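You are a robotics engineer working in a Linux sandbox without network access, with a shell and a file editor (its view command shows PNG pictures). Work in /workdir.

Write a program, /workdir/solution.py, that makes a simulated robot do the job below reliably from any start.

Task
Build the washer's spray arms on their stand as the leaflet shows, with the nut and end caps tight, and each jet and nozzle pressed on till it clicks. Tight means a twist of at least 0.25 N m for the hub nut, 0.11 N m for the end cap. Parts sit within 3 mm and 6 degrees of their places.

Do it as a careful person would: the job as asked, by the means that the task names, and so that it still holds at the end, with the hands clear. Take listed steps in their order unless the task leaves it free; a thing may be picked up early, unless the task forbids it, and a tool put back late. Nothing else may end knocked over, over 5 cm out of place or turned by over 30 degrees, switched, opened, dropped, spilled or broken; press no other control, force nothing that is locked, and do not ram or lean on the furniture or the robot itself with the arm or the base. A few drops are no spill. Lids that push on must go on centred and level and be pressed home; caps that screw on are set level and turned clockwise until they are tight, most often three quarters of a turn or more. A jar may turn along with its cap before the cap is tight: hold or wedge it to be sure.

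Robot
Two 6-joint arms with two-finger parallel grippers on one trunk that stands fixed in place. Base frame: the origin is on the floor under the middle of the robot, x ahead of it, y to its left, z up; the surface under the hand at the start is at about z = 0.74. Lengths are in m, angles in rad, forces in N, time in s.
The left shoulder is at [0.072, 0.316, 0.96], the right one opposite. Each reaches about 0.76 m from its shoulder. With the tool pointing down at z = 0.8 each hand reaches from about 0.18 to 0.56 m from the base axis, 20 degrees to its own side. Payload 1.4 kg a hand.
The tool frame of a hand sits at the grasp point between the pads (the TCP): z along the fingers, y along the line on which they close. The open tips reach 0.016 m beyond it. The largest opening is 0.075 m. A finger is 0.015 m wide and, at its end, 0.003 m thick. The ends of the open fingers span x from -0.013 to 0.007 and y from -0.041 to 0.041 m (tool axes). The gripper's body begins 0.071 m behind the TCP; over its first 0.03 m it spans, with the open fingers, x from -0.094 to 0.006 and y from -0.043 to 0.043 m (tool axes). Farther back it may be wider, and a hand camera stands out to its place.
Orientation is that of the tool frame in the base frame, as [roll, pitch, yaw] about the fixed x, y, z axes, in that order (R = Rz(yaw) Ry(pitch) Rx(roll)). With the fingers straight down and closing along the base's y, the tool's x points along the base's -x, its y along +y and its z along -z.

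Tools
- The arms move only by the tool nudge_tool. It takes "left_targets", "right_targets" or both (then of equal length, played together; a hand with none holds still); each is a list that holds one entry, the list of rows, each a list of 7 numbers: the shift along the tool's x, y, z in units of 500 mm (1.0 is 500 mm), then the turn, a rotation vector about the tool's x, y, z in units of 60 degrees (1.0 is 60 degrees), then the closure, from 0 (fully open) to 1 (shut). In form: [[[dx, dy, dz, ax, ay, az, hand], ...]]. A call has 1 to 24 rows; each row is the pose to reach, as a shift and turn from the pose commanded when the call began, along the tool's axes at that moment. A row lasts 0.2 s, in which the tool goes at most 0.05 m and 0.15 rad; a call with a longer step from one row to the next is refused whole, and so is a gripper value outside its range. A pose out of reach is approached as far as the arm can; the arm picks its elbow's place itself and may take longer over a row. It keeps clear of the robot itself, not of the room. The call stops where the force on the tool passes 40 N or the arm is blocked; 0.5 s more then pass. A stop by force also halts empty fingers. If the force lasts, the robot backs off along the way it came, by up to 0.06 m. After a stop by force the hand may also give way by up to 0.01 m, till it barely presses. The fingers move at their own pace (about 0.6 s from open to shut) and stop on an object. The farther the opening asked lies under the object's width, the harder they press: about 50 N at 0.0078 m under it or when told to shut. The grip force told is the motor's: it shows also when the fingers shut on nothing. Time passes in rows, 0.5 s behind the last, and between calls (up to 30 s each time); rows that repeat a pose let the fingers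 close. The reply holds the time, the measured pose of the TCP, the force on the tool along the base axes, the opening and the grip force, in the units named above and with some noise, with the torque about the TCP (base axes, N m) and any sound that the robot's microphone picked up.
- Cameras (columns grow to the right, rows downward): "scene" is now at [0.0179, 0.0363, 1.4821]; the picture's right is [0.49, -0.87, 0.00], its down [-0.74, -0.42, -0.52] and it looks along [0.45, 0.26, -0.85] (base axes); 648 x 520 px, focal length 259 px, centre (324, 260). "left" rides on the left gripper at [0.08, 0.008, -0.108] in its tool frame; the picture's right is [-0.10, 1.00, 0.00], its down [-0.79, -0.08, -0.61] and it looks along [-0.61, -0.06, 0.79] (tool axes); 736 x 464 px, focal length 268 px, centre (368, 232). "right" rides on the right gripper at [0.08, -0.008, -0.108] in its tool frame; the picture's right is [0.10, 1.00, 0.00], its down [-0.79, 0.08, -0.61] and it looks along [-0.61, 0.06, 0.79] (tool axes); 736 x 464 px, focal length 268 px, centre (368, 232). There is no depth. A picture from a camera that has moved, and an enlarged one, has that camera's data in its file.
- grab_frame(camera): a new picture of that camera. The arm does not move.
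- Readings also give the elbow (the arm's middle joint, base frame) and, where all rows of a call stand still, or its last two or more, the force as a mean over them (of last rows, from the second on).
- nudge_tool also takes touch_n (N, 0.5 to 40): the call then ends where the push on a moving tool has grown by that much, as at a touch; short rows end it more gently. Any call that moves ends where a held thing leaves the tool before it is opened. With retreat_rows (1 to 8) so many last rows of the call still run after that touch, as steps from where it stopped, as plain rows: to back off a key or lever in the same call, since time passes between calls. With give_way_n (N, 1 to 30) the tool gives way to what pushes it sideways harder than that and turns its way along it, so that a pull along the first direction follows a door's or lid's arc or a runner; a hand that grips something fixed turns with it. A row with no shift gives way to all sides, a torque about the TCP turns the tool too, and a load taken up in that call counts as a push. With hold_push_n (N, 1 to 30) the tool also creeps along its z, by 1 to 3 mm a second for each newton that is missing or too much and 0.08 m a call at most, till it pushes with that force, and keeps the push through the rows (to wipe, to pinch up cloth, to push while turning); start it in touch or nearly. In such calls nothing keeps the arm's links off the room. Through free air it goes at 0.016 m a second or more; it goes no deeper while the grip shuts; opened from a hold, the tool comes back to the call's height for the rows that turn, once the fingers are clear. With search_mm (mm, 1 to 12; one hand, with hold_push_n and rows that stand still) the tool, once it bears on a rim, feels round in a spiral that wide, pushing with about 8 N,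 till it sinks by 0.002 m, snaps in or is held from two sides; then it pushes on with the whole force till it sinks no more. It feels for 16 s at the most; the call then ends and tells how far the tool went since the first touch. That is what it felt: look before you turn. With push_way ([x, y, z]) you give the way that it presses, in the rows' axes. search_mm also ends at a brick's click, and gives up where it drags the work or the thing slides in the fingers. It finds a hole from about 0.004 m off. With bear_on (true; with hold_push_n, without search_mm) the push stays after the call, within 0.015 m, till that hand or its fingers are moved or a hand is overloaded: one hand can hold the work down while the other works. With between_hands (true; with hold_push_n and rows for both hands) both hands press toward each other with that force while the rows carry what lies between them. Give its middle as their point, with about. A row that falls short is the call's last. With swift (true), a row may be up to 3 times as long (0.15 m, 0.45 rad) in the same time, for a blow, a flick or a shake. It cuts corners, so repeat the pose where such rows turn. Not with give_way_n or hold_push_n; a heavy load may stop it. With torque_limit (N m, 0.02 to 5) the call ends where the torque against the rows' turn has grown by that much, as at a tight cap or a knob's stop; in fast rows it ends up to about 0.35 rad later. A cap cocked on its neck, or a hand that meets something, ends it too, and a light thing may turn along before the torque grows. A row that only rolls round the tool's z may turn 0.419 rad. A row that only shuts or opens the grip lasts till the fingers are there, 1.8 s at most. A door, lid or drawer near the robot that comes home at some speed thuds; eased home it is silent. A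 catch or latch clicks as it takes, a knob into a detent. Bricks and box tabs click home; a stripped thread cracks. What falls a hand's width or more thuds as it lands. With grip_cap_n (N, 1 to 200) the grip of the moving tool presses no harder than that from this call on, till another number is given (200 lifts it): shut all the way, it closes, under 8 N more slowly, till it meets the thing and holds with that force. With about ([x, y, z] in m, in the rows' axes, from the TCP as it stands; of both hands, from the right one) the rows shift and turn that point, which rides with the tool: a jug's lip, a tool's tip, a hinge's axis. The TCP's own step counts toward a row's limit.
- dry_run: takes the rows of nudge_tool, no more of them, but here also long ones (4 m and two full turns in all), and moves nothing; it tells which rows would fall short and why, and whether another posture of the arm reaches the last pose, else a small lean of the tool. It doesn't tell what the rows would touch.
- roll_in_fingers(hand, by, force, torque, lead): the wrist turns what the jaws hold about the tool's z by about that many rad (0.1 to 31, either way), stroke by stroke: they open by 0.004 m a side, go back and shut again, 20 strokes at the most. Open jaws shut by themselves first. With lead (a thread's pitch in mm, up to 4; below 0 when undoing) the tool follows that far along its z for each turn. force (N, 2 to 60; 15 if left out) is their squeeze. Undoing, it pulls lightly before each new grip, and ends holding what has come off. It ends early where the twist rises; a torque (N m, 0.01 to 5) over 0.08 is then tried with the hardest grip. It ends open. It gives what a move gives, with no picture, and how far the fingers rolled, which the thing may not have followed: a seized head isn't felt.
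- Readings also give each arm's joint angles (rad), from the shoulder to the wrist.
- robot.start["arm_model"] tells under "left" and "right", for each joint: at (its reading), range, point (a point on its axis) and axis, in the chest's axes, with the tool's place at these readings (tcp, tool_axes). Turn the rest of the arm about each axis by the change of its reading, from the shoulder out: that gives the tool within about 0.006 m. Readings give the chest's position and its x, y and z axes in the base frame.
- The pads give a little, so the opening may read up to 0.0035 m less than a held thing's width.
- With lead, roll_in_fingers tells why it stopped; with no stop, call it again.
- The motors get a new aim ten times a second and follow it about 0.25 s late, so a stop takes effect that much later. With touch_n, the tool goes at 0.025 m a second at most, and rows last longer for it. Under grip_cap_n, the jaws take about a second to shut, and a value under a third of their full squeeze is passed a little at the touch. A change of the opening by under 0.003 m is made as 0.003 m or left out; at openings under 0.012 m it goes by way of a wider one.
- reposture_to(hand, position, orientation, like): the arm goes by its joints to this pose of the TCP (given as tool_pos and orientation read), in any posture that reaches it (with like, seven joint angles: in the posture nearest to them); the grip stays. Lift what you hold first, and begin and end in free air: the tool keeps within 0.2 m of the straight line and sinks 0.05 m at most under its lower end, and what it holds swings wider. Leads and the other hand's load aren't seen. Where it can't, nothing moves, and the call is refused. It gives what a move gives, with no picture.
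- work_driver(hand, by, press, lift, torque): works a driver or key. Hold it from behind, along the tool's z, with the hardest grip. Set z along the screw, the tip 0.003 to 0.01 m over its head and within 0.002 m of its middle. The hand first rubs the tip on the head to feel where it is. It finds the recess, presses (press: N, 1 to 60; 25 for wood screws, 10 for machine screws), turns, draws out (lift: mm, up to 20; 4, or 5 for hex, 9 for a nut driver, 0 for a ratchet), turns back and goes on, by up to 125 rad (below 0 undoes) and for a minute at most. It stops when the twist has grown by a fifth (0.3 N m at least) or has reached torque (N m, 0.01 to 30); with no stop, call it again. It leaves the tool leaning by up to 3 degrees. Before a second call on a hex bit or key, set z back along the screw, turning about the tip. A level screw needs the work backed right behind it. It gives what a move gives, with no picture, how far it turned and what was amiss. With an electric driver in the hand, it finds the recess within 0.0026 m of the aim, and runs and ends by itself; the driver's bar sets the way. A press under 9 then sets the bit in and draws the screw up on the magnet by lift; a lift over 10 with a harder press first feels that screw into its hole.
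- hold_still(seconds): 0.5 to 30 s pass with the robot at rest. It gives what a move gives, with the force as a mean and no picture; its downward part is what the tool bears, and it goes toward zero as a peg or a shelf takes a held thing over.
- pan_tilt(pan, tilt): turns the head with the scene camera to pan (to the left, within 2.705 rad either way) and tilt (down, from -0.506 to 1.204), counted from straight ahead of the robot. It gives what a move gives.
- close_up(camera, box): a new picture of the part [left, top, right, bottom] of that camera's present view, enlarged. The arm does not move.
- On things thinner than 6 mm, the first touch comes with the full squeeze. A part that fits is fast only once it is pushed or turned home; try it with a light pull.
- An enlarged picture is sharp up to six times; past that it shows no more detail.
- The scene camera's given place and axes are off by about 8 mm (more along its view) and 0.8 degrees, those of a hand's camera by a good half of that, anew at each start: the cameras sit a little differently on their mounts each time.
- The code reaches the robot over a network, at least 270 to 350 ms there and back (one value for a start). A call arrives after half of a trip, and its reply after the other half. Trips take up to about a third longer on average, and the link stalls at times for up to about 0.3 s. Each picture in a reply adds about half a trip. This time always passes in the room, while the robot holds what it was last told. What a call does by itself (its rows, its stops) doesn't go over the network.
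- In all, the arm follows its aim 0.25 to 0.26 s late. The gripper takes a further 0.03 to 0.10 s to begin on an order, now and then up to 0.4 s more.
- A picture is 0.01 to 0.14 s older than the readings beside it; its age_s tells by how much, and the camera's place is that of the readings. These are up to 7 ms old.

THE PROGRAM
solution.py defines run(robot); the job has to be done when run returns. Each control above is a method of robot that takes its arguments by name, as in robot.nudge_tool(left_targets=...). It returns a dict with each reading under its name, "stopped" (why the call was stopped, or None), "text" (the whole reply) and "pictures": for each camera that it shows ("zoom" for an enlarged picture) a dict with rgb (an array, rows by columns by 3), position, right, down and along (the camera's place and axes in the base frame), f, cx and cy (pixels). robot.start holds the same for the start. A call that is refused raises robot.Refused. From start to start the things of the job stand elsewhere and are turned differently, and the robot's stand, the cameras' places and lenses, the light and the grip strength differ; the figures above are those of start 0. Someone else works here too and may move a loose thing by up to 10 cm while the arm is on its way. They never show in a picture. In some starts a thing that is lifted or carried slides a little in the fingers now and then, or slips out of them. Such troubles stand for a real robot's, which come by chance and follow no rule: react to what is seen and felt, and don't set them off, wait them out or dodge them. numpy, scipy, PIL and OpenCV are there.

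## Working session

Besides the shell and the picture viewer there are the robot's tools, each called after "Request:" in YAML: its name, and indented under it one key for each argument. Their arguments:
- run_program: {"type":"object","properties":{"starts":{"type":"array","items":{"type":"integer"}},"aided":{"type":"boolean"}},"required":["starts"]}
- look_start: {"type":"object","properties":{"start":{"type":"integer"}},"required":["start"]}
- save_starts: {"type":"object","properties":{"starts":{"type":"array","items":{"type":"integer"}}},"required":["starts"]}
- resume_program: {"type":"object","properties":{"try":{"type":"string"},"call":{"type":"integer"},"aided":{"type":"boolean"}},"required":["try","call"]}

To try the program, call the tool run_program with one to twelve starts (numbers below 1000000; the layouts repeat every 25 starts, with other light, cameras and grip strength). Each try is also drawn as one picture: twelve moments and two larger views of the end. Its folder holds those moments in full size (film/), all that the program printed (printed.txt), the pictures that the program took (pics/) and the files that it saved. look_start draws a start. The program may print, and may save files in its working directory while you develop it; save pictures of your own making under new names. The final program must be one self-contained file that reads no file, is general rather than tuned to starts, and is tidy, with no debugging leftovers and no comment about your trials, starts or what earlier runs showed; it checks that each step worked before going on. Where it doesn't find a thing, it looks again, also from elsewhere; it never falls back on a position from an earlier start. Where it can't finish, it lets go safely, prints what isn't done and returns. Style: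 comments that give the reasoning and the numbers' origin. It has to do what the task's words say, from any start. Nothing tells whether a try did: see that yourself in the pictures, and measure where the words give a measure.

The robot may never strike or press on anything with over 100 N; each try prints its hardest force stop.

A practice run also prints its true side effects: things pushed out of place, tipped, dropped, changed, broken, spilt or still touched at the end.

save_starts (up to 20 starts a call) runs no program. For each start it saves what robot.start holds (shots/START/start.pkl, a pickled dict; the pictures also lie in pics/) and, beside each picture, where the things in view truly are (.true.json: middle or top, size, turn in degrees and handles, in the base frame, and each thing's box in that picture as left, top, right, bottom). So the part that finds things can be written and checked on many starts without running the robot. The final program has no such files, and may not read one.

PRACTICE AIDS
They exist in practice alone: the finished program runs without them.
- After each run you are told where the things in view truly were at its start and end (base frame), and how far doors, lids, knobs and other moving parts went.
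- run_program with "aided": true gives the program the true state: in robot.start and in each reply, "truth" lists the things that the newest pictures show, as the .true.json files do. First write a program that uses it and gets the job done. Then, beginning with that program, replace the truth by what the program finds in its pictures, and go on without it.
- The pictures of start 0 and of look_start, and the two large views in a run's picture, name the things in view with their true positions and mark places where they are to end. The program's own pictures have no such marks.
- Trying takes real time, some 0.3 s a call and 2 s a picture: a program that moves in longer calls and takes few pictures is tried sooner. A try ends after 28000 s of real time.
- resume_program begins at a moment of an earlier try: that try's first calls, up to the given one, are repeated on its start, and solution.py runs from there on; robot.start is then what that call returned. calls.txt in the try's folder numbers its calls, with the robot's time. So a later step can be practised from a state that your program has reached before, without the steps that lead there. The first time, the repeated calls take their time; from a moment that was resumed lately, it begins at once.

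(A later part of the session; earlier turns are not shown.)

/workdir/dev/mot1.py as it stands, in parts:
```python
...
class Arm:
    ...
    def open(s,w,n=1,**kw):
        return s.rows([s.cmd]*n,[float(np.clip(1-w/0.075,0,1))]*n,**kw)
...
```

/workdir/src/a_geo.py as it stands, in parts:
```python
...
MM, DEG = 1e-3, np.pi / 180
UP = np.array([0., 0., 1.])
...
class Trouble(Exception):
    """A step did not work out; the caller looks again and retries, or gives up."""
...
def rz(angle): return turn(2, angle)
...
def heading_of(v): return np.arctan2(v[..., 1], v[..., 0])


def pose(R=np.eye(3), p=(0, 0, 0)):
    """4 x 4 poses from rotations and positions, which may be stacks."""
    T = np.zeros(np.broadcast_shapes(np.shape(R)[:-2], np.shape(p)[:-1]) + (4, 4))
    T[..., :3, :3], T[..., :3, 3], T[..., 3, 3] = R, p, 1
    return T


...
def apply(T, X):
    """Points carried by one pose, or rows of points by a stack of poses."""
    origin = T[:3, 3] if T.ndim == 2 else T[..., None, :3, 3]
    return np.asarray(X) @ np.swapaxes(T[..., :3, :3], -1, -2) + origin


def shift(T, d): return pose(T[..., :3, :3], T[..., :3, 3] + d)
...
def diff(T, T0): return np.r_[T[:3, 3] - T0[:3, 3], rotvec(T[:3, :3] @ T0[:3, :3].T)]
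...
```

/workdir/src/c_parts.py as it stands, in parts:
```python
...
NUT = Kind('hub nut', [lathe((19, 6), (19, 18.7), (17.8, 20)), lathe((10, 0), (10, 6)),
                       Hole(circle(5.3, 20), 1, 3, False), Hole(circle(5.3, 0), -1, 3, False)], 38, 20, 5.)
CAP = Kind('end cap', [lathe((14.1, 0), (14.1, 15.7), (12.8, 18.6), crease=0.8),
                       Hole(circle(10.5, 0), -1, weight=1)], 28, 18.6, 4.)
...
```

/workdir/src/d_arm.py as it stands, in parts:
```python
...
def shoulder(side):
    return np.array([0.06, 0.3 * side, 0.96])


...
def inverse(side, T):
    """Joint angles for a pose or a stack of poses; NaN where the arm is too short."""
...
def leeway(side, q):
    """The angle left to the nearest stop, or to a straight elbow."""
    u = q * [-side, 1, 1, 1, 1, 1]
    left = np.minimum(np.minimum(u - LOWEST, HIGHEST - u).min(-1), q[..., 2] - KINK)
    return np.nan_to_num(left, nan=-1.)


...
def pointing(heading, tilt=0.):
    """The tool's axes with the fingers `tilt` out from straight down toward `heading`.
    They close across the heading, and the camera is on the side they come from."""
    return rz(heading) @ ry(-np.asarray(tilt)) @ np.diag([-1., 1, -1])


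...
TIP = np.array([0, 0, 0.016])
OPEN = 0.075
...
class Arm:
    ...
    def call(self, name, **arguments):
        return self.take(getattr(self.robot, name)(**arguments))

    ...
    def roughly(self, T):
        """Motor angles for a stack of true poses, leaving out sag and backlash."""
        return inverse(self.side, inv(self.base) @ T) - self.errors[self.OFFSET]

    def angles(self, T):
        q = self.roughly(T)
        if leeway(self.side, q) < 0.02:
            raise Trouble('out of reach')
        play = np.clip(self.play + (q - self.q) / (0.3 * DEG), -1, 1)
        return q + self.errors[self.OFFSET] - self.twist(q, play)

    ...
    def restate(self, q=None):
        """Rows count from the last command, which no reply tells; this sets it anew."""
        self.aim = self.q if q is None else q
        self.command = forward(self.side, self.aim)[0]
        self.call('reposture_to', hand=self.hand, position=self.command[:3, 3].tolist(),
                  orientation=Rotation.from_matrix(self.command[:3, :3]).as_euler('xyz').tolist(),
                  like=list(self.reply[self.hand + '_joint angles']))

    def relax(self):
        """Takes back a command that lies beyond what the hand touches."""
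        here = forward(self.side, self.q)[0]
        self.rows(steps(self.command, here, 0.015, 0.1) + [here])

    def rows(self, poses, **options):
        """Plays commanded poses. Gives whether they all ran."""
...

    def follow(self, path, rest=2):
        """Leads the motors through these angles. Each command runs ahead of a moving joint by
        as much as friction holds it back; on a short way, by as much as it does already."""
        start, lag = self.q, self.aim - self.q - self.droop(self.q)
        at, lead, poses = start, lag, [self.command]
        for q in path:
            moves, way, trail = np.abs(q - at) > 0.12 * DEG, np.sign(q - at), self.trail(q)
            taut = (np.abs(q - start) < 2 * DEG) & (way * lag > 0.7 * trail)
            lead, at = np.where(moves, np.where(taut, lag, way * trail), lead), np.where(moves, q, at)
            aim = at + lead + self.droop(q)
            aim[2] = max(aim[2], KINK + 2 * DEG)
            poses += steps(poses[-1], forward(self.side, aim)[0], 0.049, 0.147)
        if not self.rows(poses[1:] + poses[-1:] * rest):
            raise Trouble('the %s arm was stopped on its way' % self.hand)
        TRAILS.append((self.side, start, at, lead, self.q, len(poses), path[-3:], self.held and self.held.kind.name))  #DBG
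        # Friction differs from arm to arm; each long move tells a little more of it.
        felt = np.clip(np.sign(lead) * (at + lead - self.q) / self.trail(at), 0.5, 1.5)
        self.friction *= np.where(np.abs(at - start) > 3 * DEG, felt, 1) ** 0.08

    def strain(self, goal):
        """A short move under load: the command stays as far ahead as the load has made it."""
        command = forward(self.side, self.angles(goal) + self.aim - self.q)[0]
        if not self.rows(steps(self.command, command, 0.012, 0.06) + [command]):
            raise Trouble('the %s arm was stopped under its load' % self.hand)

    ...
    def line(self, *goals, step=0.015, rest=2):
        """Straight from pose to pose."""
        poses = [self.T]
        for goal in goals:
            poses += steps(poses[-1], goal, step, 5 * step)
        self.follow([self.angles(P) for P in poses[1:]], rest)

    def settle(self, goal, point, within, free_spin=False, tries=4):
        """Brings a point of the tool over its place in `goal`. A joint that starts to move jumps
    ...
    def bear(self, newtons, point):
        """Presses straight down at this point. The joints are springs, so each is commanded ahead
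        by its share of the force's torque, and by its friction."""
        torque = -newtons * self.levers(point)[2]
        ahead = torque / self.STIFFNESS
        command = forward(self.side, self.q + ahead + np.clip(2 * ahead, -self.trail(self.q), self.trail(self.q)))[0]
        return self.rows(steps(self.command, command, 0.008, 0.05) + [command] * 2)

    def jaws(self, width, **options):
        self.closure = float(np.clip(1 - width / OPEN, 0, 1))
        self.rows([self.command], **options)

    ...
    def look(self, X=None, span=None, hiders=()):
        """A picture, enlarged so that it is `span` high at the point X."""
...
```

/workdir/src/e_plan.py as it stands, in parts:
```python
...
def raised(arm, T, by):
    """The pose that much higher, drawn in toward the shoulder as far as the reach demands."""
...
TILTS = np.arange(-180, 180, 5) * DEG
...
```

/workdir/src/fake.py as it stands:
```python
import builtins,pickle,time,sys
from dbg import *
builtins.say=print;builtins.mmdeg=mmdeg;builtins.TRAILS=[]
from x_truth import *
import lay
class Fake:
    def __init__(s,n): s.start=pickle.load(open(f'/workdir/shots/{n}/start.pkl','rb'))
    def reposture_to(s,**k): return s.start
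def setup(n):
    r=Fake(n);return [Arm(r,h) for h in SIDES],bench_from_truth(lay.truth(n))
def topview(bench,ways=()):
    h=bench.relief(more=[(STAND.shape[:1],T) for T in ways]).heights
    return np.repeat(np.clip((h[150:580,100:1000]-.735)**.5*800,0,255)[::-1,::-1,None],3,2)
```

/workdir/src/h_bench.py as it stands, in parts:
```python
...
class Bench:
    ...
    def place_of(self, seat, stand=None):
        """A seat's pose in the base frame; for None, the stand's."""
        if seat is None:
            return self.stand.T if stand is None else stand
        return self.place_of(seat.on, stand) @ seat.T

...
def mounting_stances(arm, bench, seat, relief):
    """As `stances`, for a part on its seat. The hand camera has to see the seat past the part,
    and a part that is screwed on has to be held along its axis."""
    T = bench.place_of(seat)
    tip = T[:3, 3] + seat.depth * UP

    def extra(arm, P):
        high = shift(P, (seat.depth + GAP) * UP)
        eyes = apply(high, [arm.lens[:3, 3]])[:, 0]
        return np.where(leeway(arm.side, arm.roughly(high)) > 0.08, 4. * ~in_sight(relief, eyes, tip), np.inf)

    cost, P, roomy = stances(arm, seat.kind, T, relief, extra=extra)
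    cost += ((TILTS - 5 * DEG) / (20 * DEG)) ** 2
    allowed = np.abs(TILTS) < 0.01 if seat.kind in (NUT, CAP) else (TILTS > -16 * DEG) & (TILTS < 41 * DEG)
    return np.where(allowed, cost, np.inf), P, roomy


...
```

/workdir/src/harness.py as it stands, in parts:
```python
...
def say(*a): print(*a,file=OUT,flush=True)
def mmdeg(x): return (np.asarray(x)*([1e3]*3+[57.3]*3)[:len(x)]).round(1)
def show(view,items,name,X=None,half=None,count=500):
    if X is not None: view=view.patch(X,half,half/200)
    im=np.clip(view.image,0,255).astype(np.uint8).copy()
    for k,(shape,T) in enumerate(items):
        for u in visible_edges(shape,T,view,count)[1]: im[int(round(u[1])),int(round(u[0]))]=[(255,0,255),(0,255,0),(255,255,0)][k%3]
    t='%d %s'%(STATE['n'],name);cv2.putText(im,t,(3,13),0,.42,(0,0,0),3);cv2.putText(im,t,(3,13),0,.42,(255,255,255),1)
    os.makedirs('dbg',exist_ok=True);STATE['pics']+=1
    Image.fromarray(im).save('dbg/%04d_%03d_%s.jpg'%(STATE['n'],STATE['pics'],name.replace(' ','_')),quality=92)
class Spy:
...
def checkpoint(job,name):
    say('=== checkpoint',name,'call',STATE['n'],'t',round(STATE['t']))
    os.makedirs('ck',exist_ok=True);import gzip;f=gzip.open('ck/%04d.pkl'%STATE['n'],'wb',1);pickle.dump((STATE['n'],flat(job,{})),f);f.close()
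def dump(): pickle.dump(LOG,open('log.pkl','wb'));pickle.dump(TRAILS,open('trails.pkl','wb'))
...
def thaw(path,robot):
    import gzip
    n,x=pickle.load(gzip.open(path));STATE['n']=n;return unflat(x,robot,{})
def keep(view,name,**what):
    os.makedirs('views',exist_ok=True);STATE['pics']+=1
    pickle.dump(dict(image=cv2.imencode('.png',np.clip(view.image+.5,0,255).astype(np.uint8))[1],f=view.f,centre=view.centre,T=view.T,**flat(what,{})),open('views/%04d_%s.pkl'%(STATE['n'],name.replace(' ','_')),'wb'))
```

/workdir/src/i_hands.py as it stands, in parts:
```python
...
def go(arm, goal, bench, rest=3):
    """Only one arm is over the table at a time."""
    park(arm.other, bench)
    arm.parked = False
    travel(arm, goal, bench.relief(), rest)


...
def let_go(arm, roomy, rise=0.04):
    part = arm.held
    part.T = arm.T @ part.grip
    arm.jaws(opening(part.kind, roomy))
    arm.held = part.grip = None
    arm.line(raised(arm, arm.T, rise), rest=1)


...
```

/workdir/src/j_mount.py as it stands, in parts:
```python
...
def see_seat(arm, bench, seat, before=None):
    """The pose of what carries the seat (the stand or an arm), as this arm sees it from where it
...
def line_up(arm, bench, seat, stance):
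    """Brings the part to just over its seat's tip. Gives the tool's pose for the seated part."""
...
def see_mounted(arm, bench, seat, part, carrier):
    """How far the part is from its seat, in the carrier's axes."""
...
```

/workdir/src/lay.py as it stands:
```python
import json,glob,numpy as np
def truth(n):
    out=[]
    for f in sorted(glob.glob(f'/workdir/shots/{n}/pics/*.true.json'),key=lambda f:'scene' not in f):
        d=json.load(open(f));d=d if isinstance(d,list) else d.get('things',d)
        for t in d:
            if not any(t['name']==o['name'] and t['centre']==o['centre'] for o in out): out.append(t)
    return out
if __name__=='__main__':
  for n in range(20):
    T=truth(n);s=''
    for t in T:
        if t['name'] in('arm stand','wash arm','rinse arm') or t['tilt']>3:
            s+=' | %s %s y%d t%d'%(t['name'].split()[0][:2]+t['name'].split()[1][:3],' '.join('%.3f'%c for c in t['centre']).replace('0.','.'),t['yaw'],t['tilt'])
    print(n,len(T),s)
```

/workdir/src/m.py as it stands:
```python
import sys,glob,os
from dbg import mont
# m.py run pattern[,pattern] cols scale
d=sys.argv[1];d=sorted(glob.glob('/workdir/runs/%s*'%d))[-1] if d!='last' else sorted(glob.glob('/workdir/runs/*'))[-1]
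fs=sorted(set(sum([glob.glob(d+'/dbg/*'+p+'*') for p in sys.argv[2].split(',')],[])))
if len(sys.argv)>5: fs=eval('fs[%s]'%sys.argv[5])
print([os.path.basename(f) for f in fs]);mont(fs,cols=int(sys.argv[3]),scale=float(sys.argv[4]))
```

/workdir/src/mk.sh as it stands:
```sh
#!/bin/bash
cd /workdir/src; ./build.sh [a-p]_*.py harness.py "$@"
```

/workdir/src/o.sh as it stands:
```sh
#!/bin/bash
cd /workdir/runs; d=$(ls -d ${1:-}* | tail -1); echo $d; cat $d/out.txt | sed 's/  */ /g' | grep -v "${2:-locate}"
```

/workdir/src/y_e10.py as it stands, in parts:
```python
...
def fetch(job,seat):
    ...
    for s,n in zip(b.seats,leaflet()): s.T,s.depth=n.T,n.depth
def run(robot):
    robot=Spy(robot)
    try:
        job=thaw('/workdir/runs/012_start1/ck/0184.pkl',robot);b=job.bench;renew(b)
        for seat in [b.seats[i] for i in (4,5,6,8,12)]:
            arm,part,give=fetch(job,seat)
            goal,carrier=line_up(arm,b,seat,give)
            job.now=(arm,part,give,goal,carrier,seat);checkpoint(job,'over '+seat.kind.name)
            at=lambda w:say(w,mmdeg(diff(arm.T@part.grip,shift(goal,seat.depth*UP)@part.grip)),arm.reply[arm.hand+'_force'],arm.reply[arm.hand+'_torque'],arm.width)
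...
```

```bash
cd /workdir/src; cat > t10.py <<'E'
from fake import *
L=pickle.load(open('/workdir/runs/015_start1/log.pkl','rb'))
r=[l for l in L if l[0]==237][0][3];print(r['right_joint angles'],r['right_tool_pos'],r['right_orientation'])
T=pose(Rotation.from_euler('xyz',r['right_orientation']).as_matrix(),r['right_tool_pos'])
for a in range(-180,181,20):
    q=inverse(-1,T@pose(rz(a*DEG)));print(a,(q/DEG).round(0),leeway(-1,q).round(2))
E
python t10.py; python m.py 015 set,rolled,mounted_hub,231_ 3 .75 ":4"
```

```text
[0.897, 0.895, 0.0, 0.941, 1.438, 1.485, -2.014] [0.3698, 0.0476, 0.875] [3.058, 0.135, -0.24]
-180 [42. nan nan nan -4. 56.] -1.0
-160 [42. 65. 31. 93. -4. 75.] -0.08
-140 [42. 57. 46. 86. -4. 95.] 0.04
-120 [ 42.  52.  55.  82.  -4. 115.] 0.05
-100 [ 43.  48.  61.  79.  -4. 136.] -0.32
-80 [ 45.  45.  65.  78.  -4. 158.] -0.7
-60 [ 47.  44.  66.  77.  -4. 180.] -1.08
-40 [  49.   45.   65.   78.   -5. -158.] -0.7
-20 [  50.   48.   61.   80.   -5. -137.] -0.33
0 [  51.   51.   54.   82.   -5. -116.] 0.04
20 [ 52.  57.  44.  87.  -5. -95.] 0.02
40 [ 52.  65.  28.  94.  -5. -75.] -0.1
60 [ 51.  nan  nan  nan  -5. -56.] -1.0
80 [ 50.  nan  nan  nan  -5. -37.] -1.0
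100 [ 48.  nan  nan  nan  -5. -19.] -1.0
120 [47. nan nan nan -4. -0.] -1.0
140 [45. nan nan nan -4. 18.] -1.0
160 [44. nan nan nan -4. 37.] -1.0
180 [42. nan nan nan -4. 56.] -1.0
['0236_039_set.jpg', '0238_041_rolled.jpg', '0240_043_rolled.jpg', '0242_045_rolled.jpg']
```

View /workdir/pics/a.png

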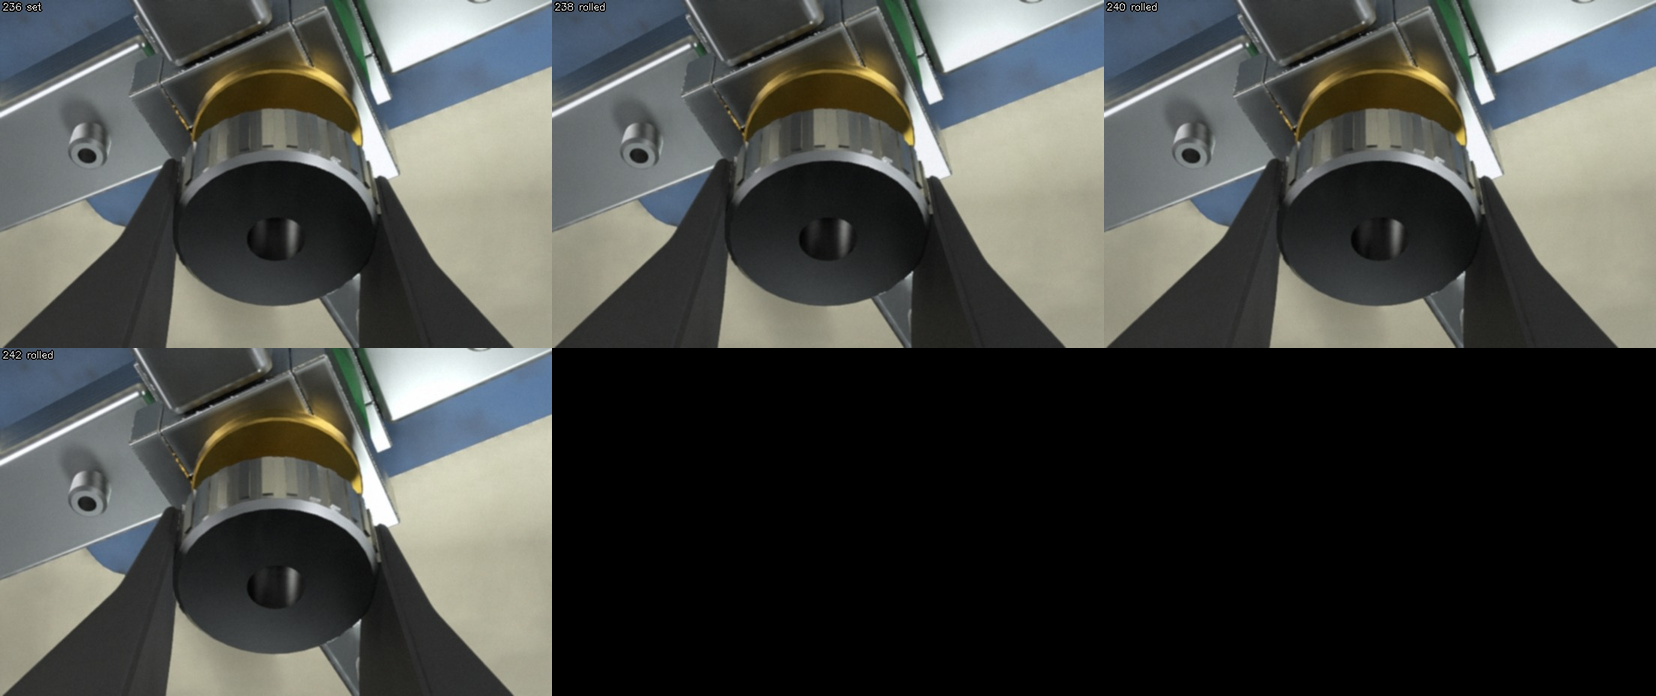

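```bash
cd /workdir/src; python - <<'E'
s=open('h_bench.py').read()
s=s.replace("allowed = np.abs(TILTS) < 0.01 if seat.kind in (NUT, CAP) else (TILTS > -16 * DEG) & (TILTS < 41 * DEG)","allowed = (TILTS > -16 * DEG) & (TILTS < 41 * DEG)")
s=s.replace('''The hand camera has to see the seat past the part,
    and a part that is screwed on has to be held along its axis."""''','''The hand camera has to see the seat past the part."""''')
open('h_bench.py','w').write(s)
s=open('j_mount.py').read()
s+='''

def turning_stance(arm, X):
    """The longest range through which the hand can roll while it points straight down at X,
    and its pose in the middle of that range."""
    spins = np.arange(-180, 180, 5) * DEG
    P = pose(pointing(heading_of(X - shoulder(arm.side)) + spins), X + TIP)
    free = leeway(arm.side, arm.roughly(P)) > 0.07
    runs = [list(run) for ok, run in itertools.groupby(range(len(P)), free.__getitem__) if ok]
    run = max(runs, key=len, default=[0])
    return (len(run) - 1) * 5 * DEG, P[run[len(run) // 2]]
'''
open('j_mount.py','w').write(s)
s=open('y_e10.py').read()
s=s[:s.index("def run(robot)")]+'''
def tighten(job,seat,high):
    b=job.bench;part=seat.part;kind=part.kind
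    X=apply(b.place_of(seat),[0,0,high+(.008 if kind is NUT else .005)])
    room,goal,arm=max(((*turning_stance(a,X),a) for a in job.arms),key=lambda t:t[0]);say('TIGHTEN',arm.hand,room/DEG)
    arm.jaws(kind.width+.02)
    go(arm,raised(arm,goal,.045),b)
    carrier=see_seat(arm,b,seat)[0]
    goal=shift(goal,(carrier@seat.T-b.place_of(seat))[:3,3])
    arm.line(shift(goal,.02*UP),goal);arm.settle(goal,TIP,1*MM,True)
    at=lambda w:say(w,mmdeg(diff(arm.T,goal)),(arm.q/DEG).round(),arm.reply[arm.hand+'_force'],arm.reply[arm.hand+'_torque'],arm.width)
    at('there');job.now=(arm,seat,goal,carrier);checkpoint(job,'at '+kind.name)
    for k in range(5):
        t0=time.time();r=arm.call('roll_in_fingers',hand=arm.hand,by=9.,force=20.,torque=.35 if kind is NUT else .2,lead=1.5);at('rolled %.0f'%(time.time()-t0))
        view=arm.look(apply(arm.T,TIP),.09);show(view,[],'rolled');keep(view,'rolled')
        if r['stopped']: break
    arm.closure=1-arm.width/OPEN;arm.restate();arm.jaws(kind.width+.02);arm.line(raised(arm,arm.T,.04),rest=3)
    see_mounted(arm,b,seat,part,carrier)
    checkpoint(job,'tight '+kind.name)
def run(robot):
    robot=Spy(robot)
    try:
        job=thaw('/workdir/runs/015_start1/ck/0247.pkl',robot);b=job.bench
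        tighten(job,b.seats[5],.009)
        for seat in [b.seats[i] for i in (6,8,12)]:
            arm,part,give=fetch(job,seat)
            goal,carrier=line_up(arm,b,seat,give)
            job.now=(arm,part,give,goal,carrier,seat);checkpoint(job,'over '+seat.kind.name)
            at=lambda w:say(w,mmdeg(diff(arm.T@part.grip,shift(goal,seat.depth*UP)@part.grip)),arm.reply[arm.hand+'_force'],arm.reply[arm.hand+'_torque'],arm.width)
            at('over')
            arm.line(shift(arm.T,-.012*UP),step=.004);at('down')
            P=lambda:part.grip[:3,3]
            arm.bear(4,P());at('bear 4')
            if seat.kind is not CAP:
                for f in(8,12,16,20,25,30):
                    arm.bear(f,P());at('bear %d'%f)
                    if 'click' in arm.reply['text']: break
            arm.relax();at('relaxed')
            let_go(arm,give[1],0.04)
            rating,off=see_mounted(arm,b,seat,part,carrier)
            checkpoint(job,seat.kind.name)
            if seat.kind is CAP: tighten(job,seat,off[2])
    except Exception: say(traceback.format_exc());print(traceback.format_exc())
    finally: dump()
'''
open('y_e10.py','w').write(s)
E
./mk.sh x_truth.py y_e10.py
```

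```text
(no output)
```

Request:
resume_program:
  try: "015_start1"
  call: 247
  aided: true

```text
start 1: the program ran to its end; ended at 582 s after 14 calls; force stops 0; side effects: none; picture: runs/016_start1/film.png
truly, at the start (base frame, m): arm stand middle [0.458, 0.048, 0.802], turned 108.0 degrees; bearing ring middle [0.542, 0.449, 0.752], turned -14.0 degrees; wash arm middle [0.545, 0.29, 0.772], turned 0.0 degrees; arm spacer middle [0.718, -0.311, 0.757], turned 24.0 degrees; rinse arm middle [0.545, -0.17, 0.768], turned 0.0 degrees; thrust washer middle [0.505, -0.3, 0.76], turned -90.0 degrees; hub nut middle [0.38, -0.277, 0.758], turned 39.0 degrees; end cap middle [0.41, 0.42, 0.757], turned -90.0 degrees; end cap middle [0.46, 0.4, 0.757], turned -141.0 degrees; wash jet middle [0.333, 0.431, 0.749], turned 56.0 degrees; wash jet middle [0.47, 0.355, 0.757], turned -90.0 degrees; wash jet middle [0.674, 0.444, 0.757], turned -60.0 degrees; rinse nozzle middle [0.458, -0.324, 0.757], turned -103.0 degrees; rinse nozzle middle [0.507, -0.097, 0.749], turned 66.0 degrees; rinse nozzle middle [0.51, -0.238, 0.757], turned -84.0 degrees; rinse nozzle middle [0.673, -0.251, 0.757], turned -102.0 degrees
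truly, at the end (base frame, m): arm stand middle [0.364, 0.059, 0.802], turned 108.0 degrees; bearing ring middle [0.364, 0.061, 0.784], turned -75.0 degrees; wash arm middle [0.365, 0.06, 0.804], turned -72.0 degrees; arm spacer middle [0.364, 0.06, 0.818], turned 98.0 degrees; rinse arm middle [0.364, 0.059, 0.839], turned 21.0 degrees; thrust washer middle [0.364, 0.059, 0.844], turned -51.0 degrees; hub nut middle [0.364, 0.059, 0.864], turned 166.0 degrees; wash jet middle [0.674, 0.444, 0.757], turned -60.0 degrees; rinse nozzle middle [0.458, -0.324, 0.757], turned -103.0 degrees; rinse nozzle middle [0.51, -0.238, 0.757], turned -84.0 degrees; spray arm nozzle board middle [0.545, -0.245, 0.752], turned -90.0 degrees; spray arm jet board middle [0.545, 0.365, 0.748], turned -90.0 degrees
Traceback (most recent call last):
  File "solution.py", line 1623, in run
    tighten(job,b.seats[5],.009)
    ~~~~~~~^^^^^^^^^^^^^^^^^^^^^
  File "solution.py", line 1616, in tighten
    arm.closure=1-arm.width/OPEN;arm.restate();arm.jaws(kind.width+.02);arm.line(raised(arm,arm.T,.04),rest=3)
                                                                        ~~~~~~~~^^^^^^^^^^^^^^^^^^^^^^^^^^^^^^
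  File "solution.py", line 662, in line
    self.follow([self.angles(P) for P in poses[1:]], rest)
                 ~~~~~~~~~~~^^^
  File "solution.py", line 582, in angles
    raise Trouble('out of reach')
<run_path>.Trouble: out of reach
```

```bash
cd /workdir/src; ./o.sh 016 | cut -c1-420
```

```text
016_start1
TIGHTEN left 234.99999999999997
 guide 0.82 [ 1.8 3. -4.4 1.2 0.1 0.2] sd [0.1 0.1 0.2 0.2 0.1 0. ]
 post 0.51 [ 0.5 -0.1 0.1 -0. -0. 0.3]
there [ 0.1 -0.6 1.4 -0.4 -0. -0.1] [-39. 37. 77. 63. -1. -1.] [1.0, -0.9, 3.1] [0.04, 0.18, 0.05] 0.0577
=== checkpoint at hub nut call 255 t 482
 [256 roll_in_fingers 549s] {'hand': 'left', 'by': 9.0, 'force': 20.0, 'torque': 0.35, 'lead': 1.5} ['fingers rolled: 1.798', 'strokes: 5']
rolled 70 [ -2.3 -4.3 -32.4 -0.2 3. -126.2] [-47. 28. 100. 53. -2. 117.] [-0.2, -1.3, 1.7] [0.11, 0.06, 0.05] 0.0749
 [258 roll_in_fingers 579s] {'hand': 'left', 'by': 9.0, 'force': 20.0, 'torque': 0.35, 'lead': 1.5} ['fingers rolled: 0.052', 'strokes: 3', 'stopped: the arm has no room for the strokes']
rolled 49 [ -2.3 -3.4 -35.8 0.2 4.8 -126.5] [-47. 30. 99. 54. -2. 117.] [3.4, -3.4, 1.0] [0.11, 0.13, 0.07] 0.045
Traceback (most recent call last):
 File "solution.py", line 1623, in run
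 tighten(job,b.seats[5],.009)
 ~~~~~~~^^^^^^^^^^^^^^^^^^^^^
 File "solution.py", line 1616, in tighten
 arm.closure=1-arm.width/OPEN;arm.restate();arm.jaws(kind.width+.02);arm.line(raised(arm,arm.T,.04),rest=3)
 ~~~~~~~~^^^^^^^^^^^^^^^^^^^^^^^^^^^^^^
 File "solution.py", line 662, in line
 self.follow([self.angles(P) for P in poses[1:]], rest)
 ~~~~~~~~~~~^^^
 File "solution.py", line 582, in angles
 raise Trouble('out of reach')
<run_path>.Trouble: out of reach
```

```bash
cd /workdir/src; python m.py 016 rolled,seat 2 .9; python - <<'E'
import pickle
L=pickle.load(open('/workdir/runs/016_start1/log.pkl','rb'))
for l in L:
    if l[1]=='roll_in_fingers': print(l[3])
E
```

```text
['0254_001_seat_0.51.jpg', '0254_003_seat_0.51.jpg', '0257_005_rolled.jpg', '0259_007_rolled.jpg']
{'stopped': None, 'time_s': 549.2, 'left_tool_pos': [0.3622, 0.0437, 0.8503], 'left_orientation': [-3.122, -0.021, 0.279], 'left_force': [-0.2, -1.3, 1.7], 'left_mean force': [0.17, -0.15, 2.49], 'left_torque': [0.11, 0.06, 0.05], 'left_grip_width': 0.0749, 'left_finger_force': 0.1, 'left_joint angles': [0.813, 0.492, 0.0, 1.74, 0.916, 1.599, -2.049], 'left_elbow': [0.1588, 0.195, 1.1929], 'right_tool_pos': [0.1358, -0.5135, 1.263], 'right_orientation': [-3.116, 1.142, 1.929], 'right_force': [0.0, -0.1, 0.7], 'right_mean force': [0.9, 0.23, 1.76], 'right_torque': [0.06, 0.11, -0.05], 'right_grip_width': 0.0562, 'right_finger_force': 0.1, 'right_joint angles': [-1.206, -0.51, 0.0, 1.316, 1.194, 1.602, 0.002], 'right_elbow': [0.0211, -0.198, 1.1901], 'chest position': [-0.0, 0.0001, 0.9599], 'chest axes': [[1.0, 0.0, 0.0], [0.0, 1.0, 0.0], [0.0, 0.0, 1.0]], 'head pan, tilt': [0.059, 0.946], 'fingers rolled': 1.798, 'strokes': 5, 'truth': [{'name': 'arm stand', 'centre': [0.364, 0.059, 0.802], 'size':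 [0.2, 0.14, 0.123], 'yaw': 108.0, 'tilt': 0, 'foot_top_z': [0.74, 0.863]}, {'name': 'wash arm', 'centre': [0.365, 0.06, 0.804], 'size': [0.34, 0.048, 0.03], 'yaw': -72.0, 'tilt': 0, 'foot_top_z': [0.789, 0.819]}, {'name': 'arm spacer', 'centre': [0.364, 0.059, 0.818], 'size': [0.046, 0.046, 0.019], 'yaw': 98.0, 'tilt': 0, 'foot_top_z': [0.809, 0.828]}, {'name': 'rinse arm', 'centre': [0.365, 0.059, 0.839], 'size': [0.27, 0.044, 0.022], 'yaw': 20.0, 'tilt': 0, 'foot_top_z': [0.828, 0.85]}, {'name': 'thrust washer', 'centre': [0.365, 0.058, 0.844], 'size': [0.036, 0.036, 0.004], 'yaw': -52.0, 'tilt': 0, 'foot_top_z': [0.842, 0.846]}, {'name': 'hub nut', 'centre': [0.364, 0.059, 0.864], 'size': [0.038, 0.038, 0.02], 'yaw': 166.0, 'tilt': 0, 'foot_top_z': [0.854, 0.874]}, {'name': 'end cap', 'centre': [0.41, 0.42, 0.757], 'size': [0.028, 0.028, 0.019], 'yaw': -90.0, 'tilt': 0, 'foot_top_z': [0.748, 0.767]}, {'name': 'end cap', 'centre': [0.46, 0.4, 0.757], 'size': [0.028, 0.028, 0.019], 'yaw': -141.0, 'tilt': 0, 'foot_top_z': [0.748, 0.767]}, {'name': 'wash jet', 'centre': [0.333, 0.431, 0.749], 'size': [0.019, 0.019, 0.018], 'yaw': 56.0, 'tilt': 180, 'foot_top_z': [0.74, 0.758]}, {'name': 'wash jet', 'centre': [0.47, 0.355, 0.757], 'size': [0.019, 0.019, 0.018], 'yaw': -90.0, 'tilt': 0, 'foot_top_z': [0.748, 0.766]}, {'name': 'wash jet', 'centre': [0.53, 0.355, 0.757], 'size': [0.019, 0.019, 0.018], 'yaw': -90.0, 'tilt': 0, 'foot_top_z': [0.748, 0.766]}, {'name': 'wash jet', 'centre': [0.674, 0.444, 0.757], 'size': [0.019, 0.019, 0.018], 'yaw': -60.0, 'tilt': 0, 'foot_top_z': [0.748, 0.766]}, {'name': 'rinse nozzle', 'centre': [0.507, -0.097, 0.749], 'size': [0.015, 0.015, 0.018], 'yaw': 66.0, 'tilt': 180, 'foot_top_z': [0.74, 0.758]}, {'name': 'rinse nozzle', 'centre': [0.673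, -0.251, 0.757], 'size': [0.015, 0.015, 0.018], 'yaw': -102.0, 'tilt': 0, 'foot_top_z': [0.748, 0.766]}, {'name': 'spray arm nozzle board', 'centre': [0.545, -0.245, 0.752], 'size': [0.22, 0.35, 0.024], 'yaw': -90.0, 'tilt': 0, 'foot_top_z': [0.74, 0.764]}, {'name': 'spray arm jet board', 'centre': [0.545, 0.365, 0.748], 'size': [0.22, 0.35, 0.017], 'yaw': -90.0, 'tilt': 0, 'foot_top_z': [0.74, 0.757]}]}
{'stopped': 'the arm has no room for the strokes', 'time_s': 578.8, 'left_tool_pos': [0.3618, 0.0448, 0.846], 'left_orientation': [-3.094, -0.021, 0.274], 'left_force': [3.4, -3.4, 1.0], 'left_torque': [0.11, 0.13, 0.07], 'left_grip_width': 0.045, 'left_finger_force': 20.3, 'left_joint angles': [0.819, 0.517, 0.0, 1.721, 0.935, 1.613, -2.047], 'left_elbow': [0.1629, 0.1902, 1.1899], 'right_tool_pos': [0.136, -0.5136, 1.2632], 'right_orientation': [-3.119, 1.143, 1.925], 'right_force': [0.5, 0.2, 1.3], 'right_torque': [0.04, 0.14, -0.03], 'right_grip_width': 0.0562, 'right_finger_force': 0.1, 'right_joint angles': [-1.208, -0.511, 0.0, 1.318, 1.192, 1.602, 0.003], 'right_elbow': [0.0211, -0.198, 1.1901], 'chest position': [-0.0, 0.0001, 0.9599], 'chest axes': [[1.0, 0.0, 0.0], [0.0, 1.0, 0.0], [0.0, 0.0, 1.0]], 'head pan, tilt': [0.059, 0.946], 'fingers rolled': 0.052, 'strokes': 3, 'truth': [{'name': 'arm stand', 'centre': [0.364, 0.059, 0.802], 'size': [0.2, 0.14, 0.123], 'yaw': 108.0, 'tilt': 0, 'foot_top_z': [0.74, 0.863]}, {'name': 'wash arm', 'centre': [0.365, 0.06, 0.804], 'size': [0.34, 0.048, 0.03], 'yaw': -72.0, 'tilt': 0, 'foot_top_z': [0.789, 0.819]}, {'name': 'arm spacer', 'centre': [0.364, 0.06, 0.818], 'size': [0.046, 0.046, 0.019], 'yaw': 98.0, 'tilt': 0, 'foot_top_z': [0.809, 0.828]}, {'name': 'rinse arm', 'centre': [0.364, 0.059, 0.839], 'size': [0.27,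 0.044, 0.022], 'yaw': 21.0, 'tilt': 0, 'foot_top_z': [0.828, 0.85]}, {'name': 'thrust washer', 'centre': [0.364, 0.059, 0.844], 'size': [0.036, 0.036, 0.004], 'yaw': -51.0, 'tilt': 0, 'foot_top_z': [0.842, 0.846]}, {'name': 'hub nut', 'centre': [0.364, 0.059, 0.864], 'size': [0.038, 0.038, 0.02], 'yaw': 166.0, 'tilt': 0, 'foot_top_z': [0.854, 0.874]}, {'name': 'end cap', 'centre': [0.41, 0.42, 0.757], 'size': [0.028, 0.028, 0.019], 'yaw': -90.0, 'tilt': 0, 'foot_top_z': [0.748, 0.767]}, {'name': 'end cap', 'centre': [0.46, 0.4, 0.757], 'size': [0.028, 0.028, 0.019], 'yaw': -141.0, 'tilt': 0, 'foot_top_z': [0.748, 0.767]}, {'name': 'wash jet', 'centre': [0.333, 0.431, 0.749], 'size': [0.019, 0.019, 0.018], 'yaw': 56.0, 'tilt': 180, 'foot_top_z': [0.74, 0.758]}, {'name': 'wash jet', 'centre': [0.47, 0.355, 0.757], 'size': [0.019, 0.019, 0.018], 'yaw': -90.0, 'tilt': 0, 'foot_top_z': [0.748, 0.766]}, {'name': 'wash jet', 'centre': [0.53, 0.355, 0.757], 'size': [0.019, 0.019, 0.018], 'yaw': -90.0, 'tilt': 0, 'foot_top_z': [0.748, 0.766]}, {'name': 'wash jet', 'centre': [0.674, 0.444, 0.757], 'size': [0.019, 0.019, 0.018], 'yaw': -60.0, 'tilt': 0, 'foot_top_z': [0.748, 0.766]}, {'name': 'rinse nozzle', 'centre': [0.507, -0.097, 0.749], 'size': [0.015, 0.015, 0.018], 'yaw': 66.0, 'tilt': 180, 'foot_top_z': [0.74, 0.758]}, {'name': 'rinse nozzle', 'centre': [0.673, -0.251, 0.757], 'size': [0.015, 0.015, 0.018], 'yaw': -102.0, 'tilt': 0, 'foot_top_z': [0.748, 0.766]}, {'name': 'spray arm nozzle board', 'centre': [0.545, -0.245, 0.752], 'size': [0.22, 0.35, 0.024], 'yaw': -90.0, 'tilt': 0, 'foot_top_z': [0.74, 0.764]}, {'name': 'spray arm jet board', 'centre': [0.545, 0.365, 0.748], 'size': [0.22, 0.35, 0.017], 'yaw': -90.0, 'tilt': 0, 'foot_top_z': [0.74, 0.757]}]}
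```

View /workdir/pics/a.png

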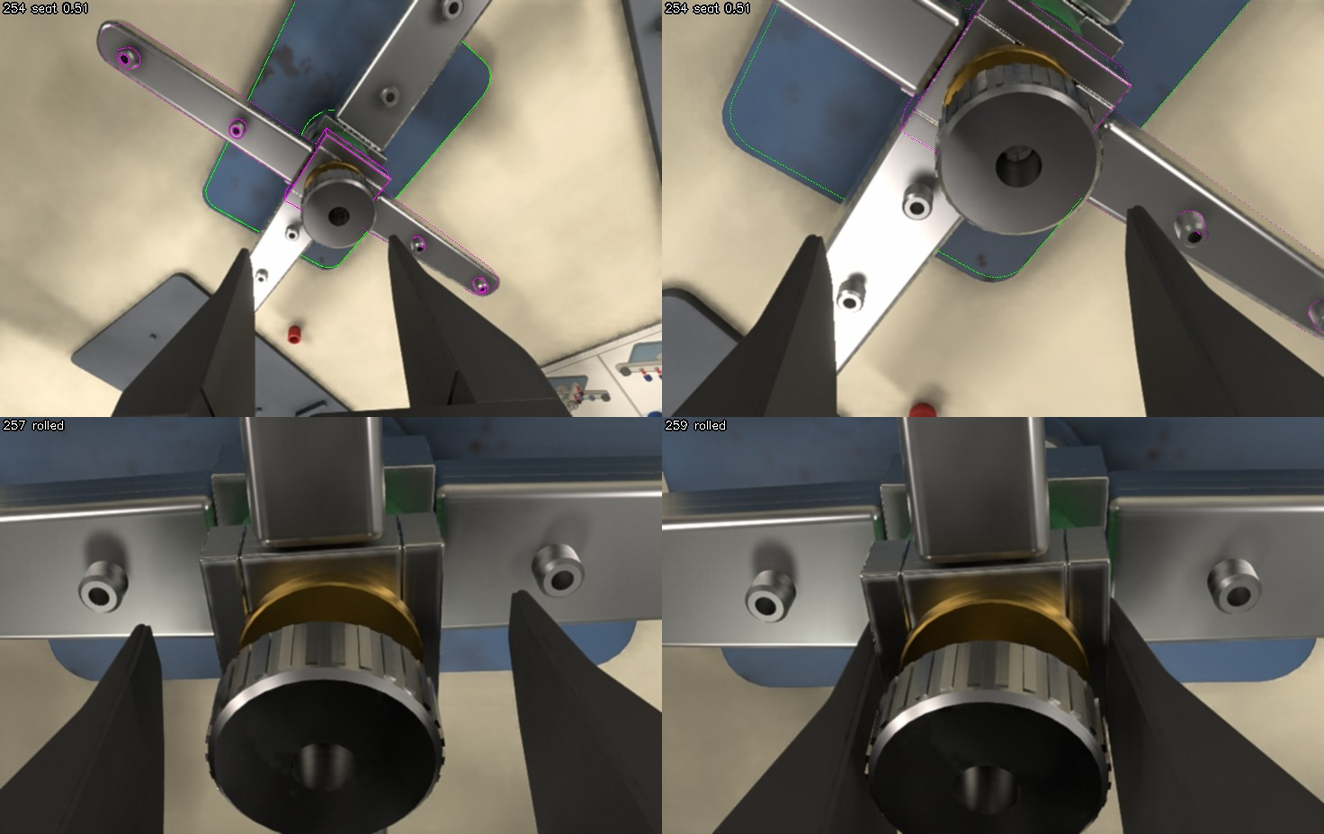

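```bash
cd /workdir/src; python - <<'E'
s=open('d_arm.py').read()
s=s.replace("def follow(self, path, rest=2):","def follow(self, path, rest=2, **stop):")
s=s.replace('''        if not self.rows(poses[1:] + poses[-1:] * rest):
            raise Trouble('the %s arm was stopped on its way' % self.hand)
''','''        if not self.rows(poses[1:] + poses[-1:] * rest, **stop):
            if stop:
                return False
            raise Trouble('the %s arm was stopped on its way' % self.hand)
''')
s=s.replace('''felt, 1) ** 0.08
''','''felt, 1) ** 0.08
        return True
''')
open('d_arm.py','w').write(s)
s=open('y_e10.py').read()
a=s.index("def tighten");b=s.index("        for seat in [b.seats[i]")
s=s[:a]+'''def about(X,a): return pose(rz(-a),X)@pose(p=-X)
def tr(robot,name): return [(t['centre'],t['yaw'],t['foot_top_z']) for t in robot.truth if t['name']==name and t['centre'][2]>.79]
def strokes(job,arm,seat,goal,carrier,room):
    b=job.bench;part=seat.part;kind=part.kind;X=goal[:3,3].copy()
    at=lambda w:say(w,mmdeg(diff(arm.T,goal)),(arm.q/DEG).round(1),'lag',((arm.aim-arm.q)/DEG).round(1),arm.reply[arm.hand+'_force'],arm.reply[arm.hand+'_torque'],arm.width)
    room=min(room-.2,3.2);z=0;now=0
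    for k in range(14):
        arm.follow([arm.angles(shift(about(X,a)@goal,z*UP)) for a in np.linspace(now,-room/2,int(abs(now+room/2)/.13)+2)[1:]])
        start=shift(about(X,-room/2)@goal,z*UP);arm.settle(start,TIP,1.5*MM,True);at('back')
        arm.jaws(0);at('shut')
        start=arm.T
        ok=arm.follow([arm.angles(shift(about(X,a)@start,-a*.0003*UP)) for a in np.linspace(0,room,int(room/.125)+2)[1:]],1,torque_limit=.4 if kind is NUT else .25)
        at('turned');now=-room/2+(-diff(arm.T,start)[5])%(2*np.pi)
        view=arm.look(apply(arm.T,TIP),.09);show(view,[],'rolled');say(tr(job.robot,kind.name))
        if not ok: break
        z+=-room*.0003
        arm.jaws(kind.width+.02)
    checkpoint(job,'stopped '+kind.name)
    for k in range(10):
        arm.strain(about(X,2.5*DEG)@arm.T);at('more')
        if k%3==0: arm.look(apply(arm.T,TIP),.09);say(tr(job.robot,kind.name))
    arm.relax();at('relaxed')
    arm.jaws(kind.width+.02);arm.line(raised(arm,arm.T,.04),rest=3)
    see_mounted(arm,b,seat,part,carrier)
    checkpoint(job,'tight '+kind.name)
def tighten(job,seat,high):
    b=job.bench;part=seat.part;kind=part.kind
    X=apply(b.place_of(seat),[0,0,high+(.008 if kind is NUT else .005)])
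    room,goal,arm=max(((*turning_stance(a,X),a) for a in job.arms),key=lambda t:t[0]);say('TIGHTEN',arm.hand,room/DEG)
    arm.jaws(kind.width+.02)
    go(arm,raised(arm,goal,.045),b)
    carrier=see_seat(arm,b,seat)[0]
    goal=shift(goal,(carrier@seat.T-b.place_of(seat))[:3,3])
    arm.line(shift(goal,.02*UP),goal);arm.settle(goal,TIP,1*MM,True)
    strokes(job,arm,seat,goal,carrier,room)
def run(robot):
    robot=Spy(robot)
    try:
        job=thaw('/workdir/runs/016_start1/ck/0255.pkl',robot);b=job.bench
        strokes(job,*job.now,235*DEG)
'''+s[b:]
open('y_e10.py','w').write(s)
E
./mk.sh x_truth.py y_e10.py
```

```text
(no output)
```

Request:
resume_program:
  try: "016_start1"
  call: 255
  aided: true

```text
start 1: the program ran to its end; ended at 796 s after 133 calls; force stops 0; side effects: wa end1 is still touched; picture: runs/017_start1/film.png
truly, at the start (base frame, m): arm stand middle [0.458, 0.048, 0.802], turned 108.0 degrees; bearing ring middle [0.542, 0.449, 0.752], turned -14.0 degrees; wash arm middle [0.545, 0.29, 0.772], turned 0.0 degrees; arm spacer middle [0.718, -0.311, 0.757], turned 24.0 degrees; rinse arm middle [0.545, -0.17, 0.768], turned 0.0 degrees; thrust washer middle [0.505, -0.3, 0.76], turned -90.0 degrees; hub nut middle [0.38, -0.277, 0.758], turned 39.0 degrees; end cap middle [0.41, 0.42, 0.757], turned -90.0 degrees; end cap middle [0.46, 0.4, 0.757], turned -141.0 degrees; wash jet middle [0.333, 0.431, 0.749], turned 56.0 degrees; wash jet middle [0.47, 0.355, 0.757], turned -90.0 degrees; wash jet middle [0.674, 0.444, 0.757], turned -60.0 degrees; rinse nozzle middle [0.458, -0.324, 0.757], turned -103.0 degrees; rinse nozzle middle [0.507, -0.097, 0.749], turned 66.0 degrees; rinse nozzle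 middle [0.51, -0.238, 0.757], turned -84.0 degrees; rinse nozzle middle [0.673, -0.251, 0.757], turned -102.0 degrees
truly, at the end (base frame, m): arm stand middle [0.364, 0.059, 0.802], turned 108.0 degrees; wash arm middle [0.365, 0.06, 0.804], turned -73.0 degrees; rinse arm middle [0.364, 0.059, 0.838], turned 16.0 degrees; hub nut middle [0.364, 0.059, 0.855], turned 158.0 degrees; end cap middle [0.41, 0.42, 0.757], turned -90.0 degrees; end cap middle [0.406, -0.089, 0.854], turned 154.0 degrees; wash jet middle [0.333, 0.431, 0.749], turned 56.0 degrees; wash jet middle [0.47, 0.355, 0.757], turned -90.0 degrees; wash jet middle [0.53, 0.355, 0.757], turned -90.0 degrees; wash jet middle [0.674, 0.444, 0.757], turned -60.0 degrees; rinse nozzle middle [0.458, -0.324, 0.757], turned -103.0 degrees; rinse nozzle middle [0.507, -0.097, 0.749], turned 66.0 degrees; rinse nozzle middle [0.51, -0.238, 0.757], turned -84.0 degrees; spray arm nozzle board middle [0.545, -0.245, 0.752], turned -90.0 degrees
Traceback (most recent call last):
  File "solution.py", line 1646, in run
    goal,carrier=line_up(arm,b,seat,give)
                 ~~~~~~~^^^^^^^^^^^^^^^^^
  File "solution.py", line 1458, in line_up
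    carrier, close = see_seat(arm, bench, seat)
                     ~~~~~~~~^^^^^^^^^^^^^^^^^^
  File "solution.py", line 1430, in see_seat
    raise Trouble('the stand is not where it was')
<run_path>.Trouble: the stand is not where it was
```

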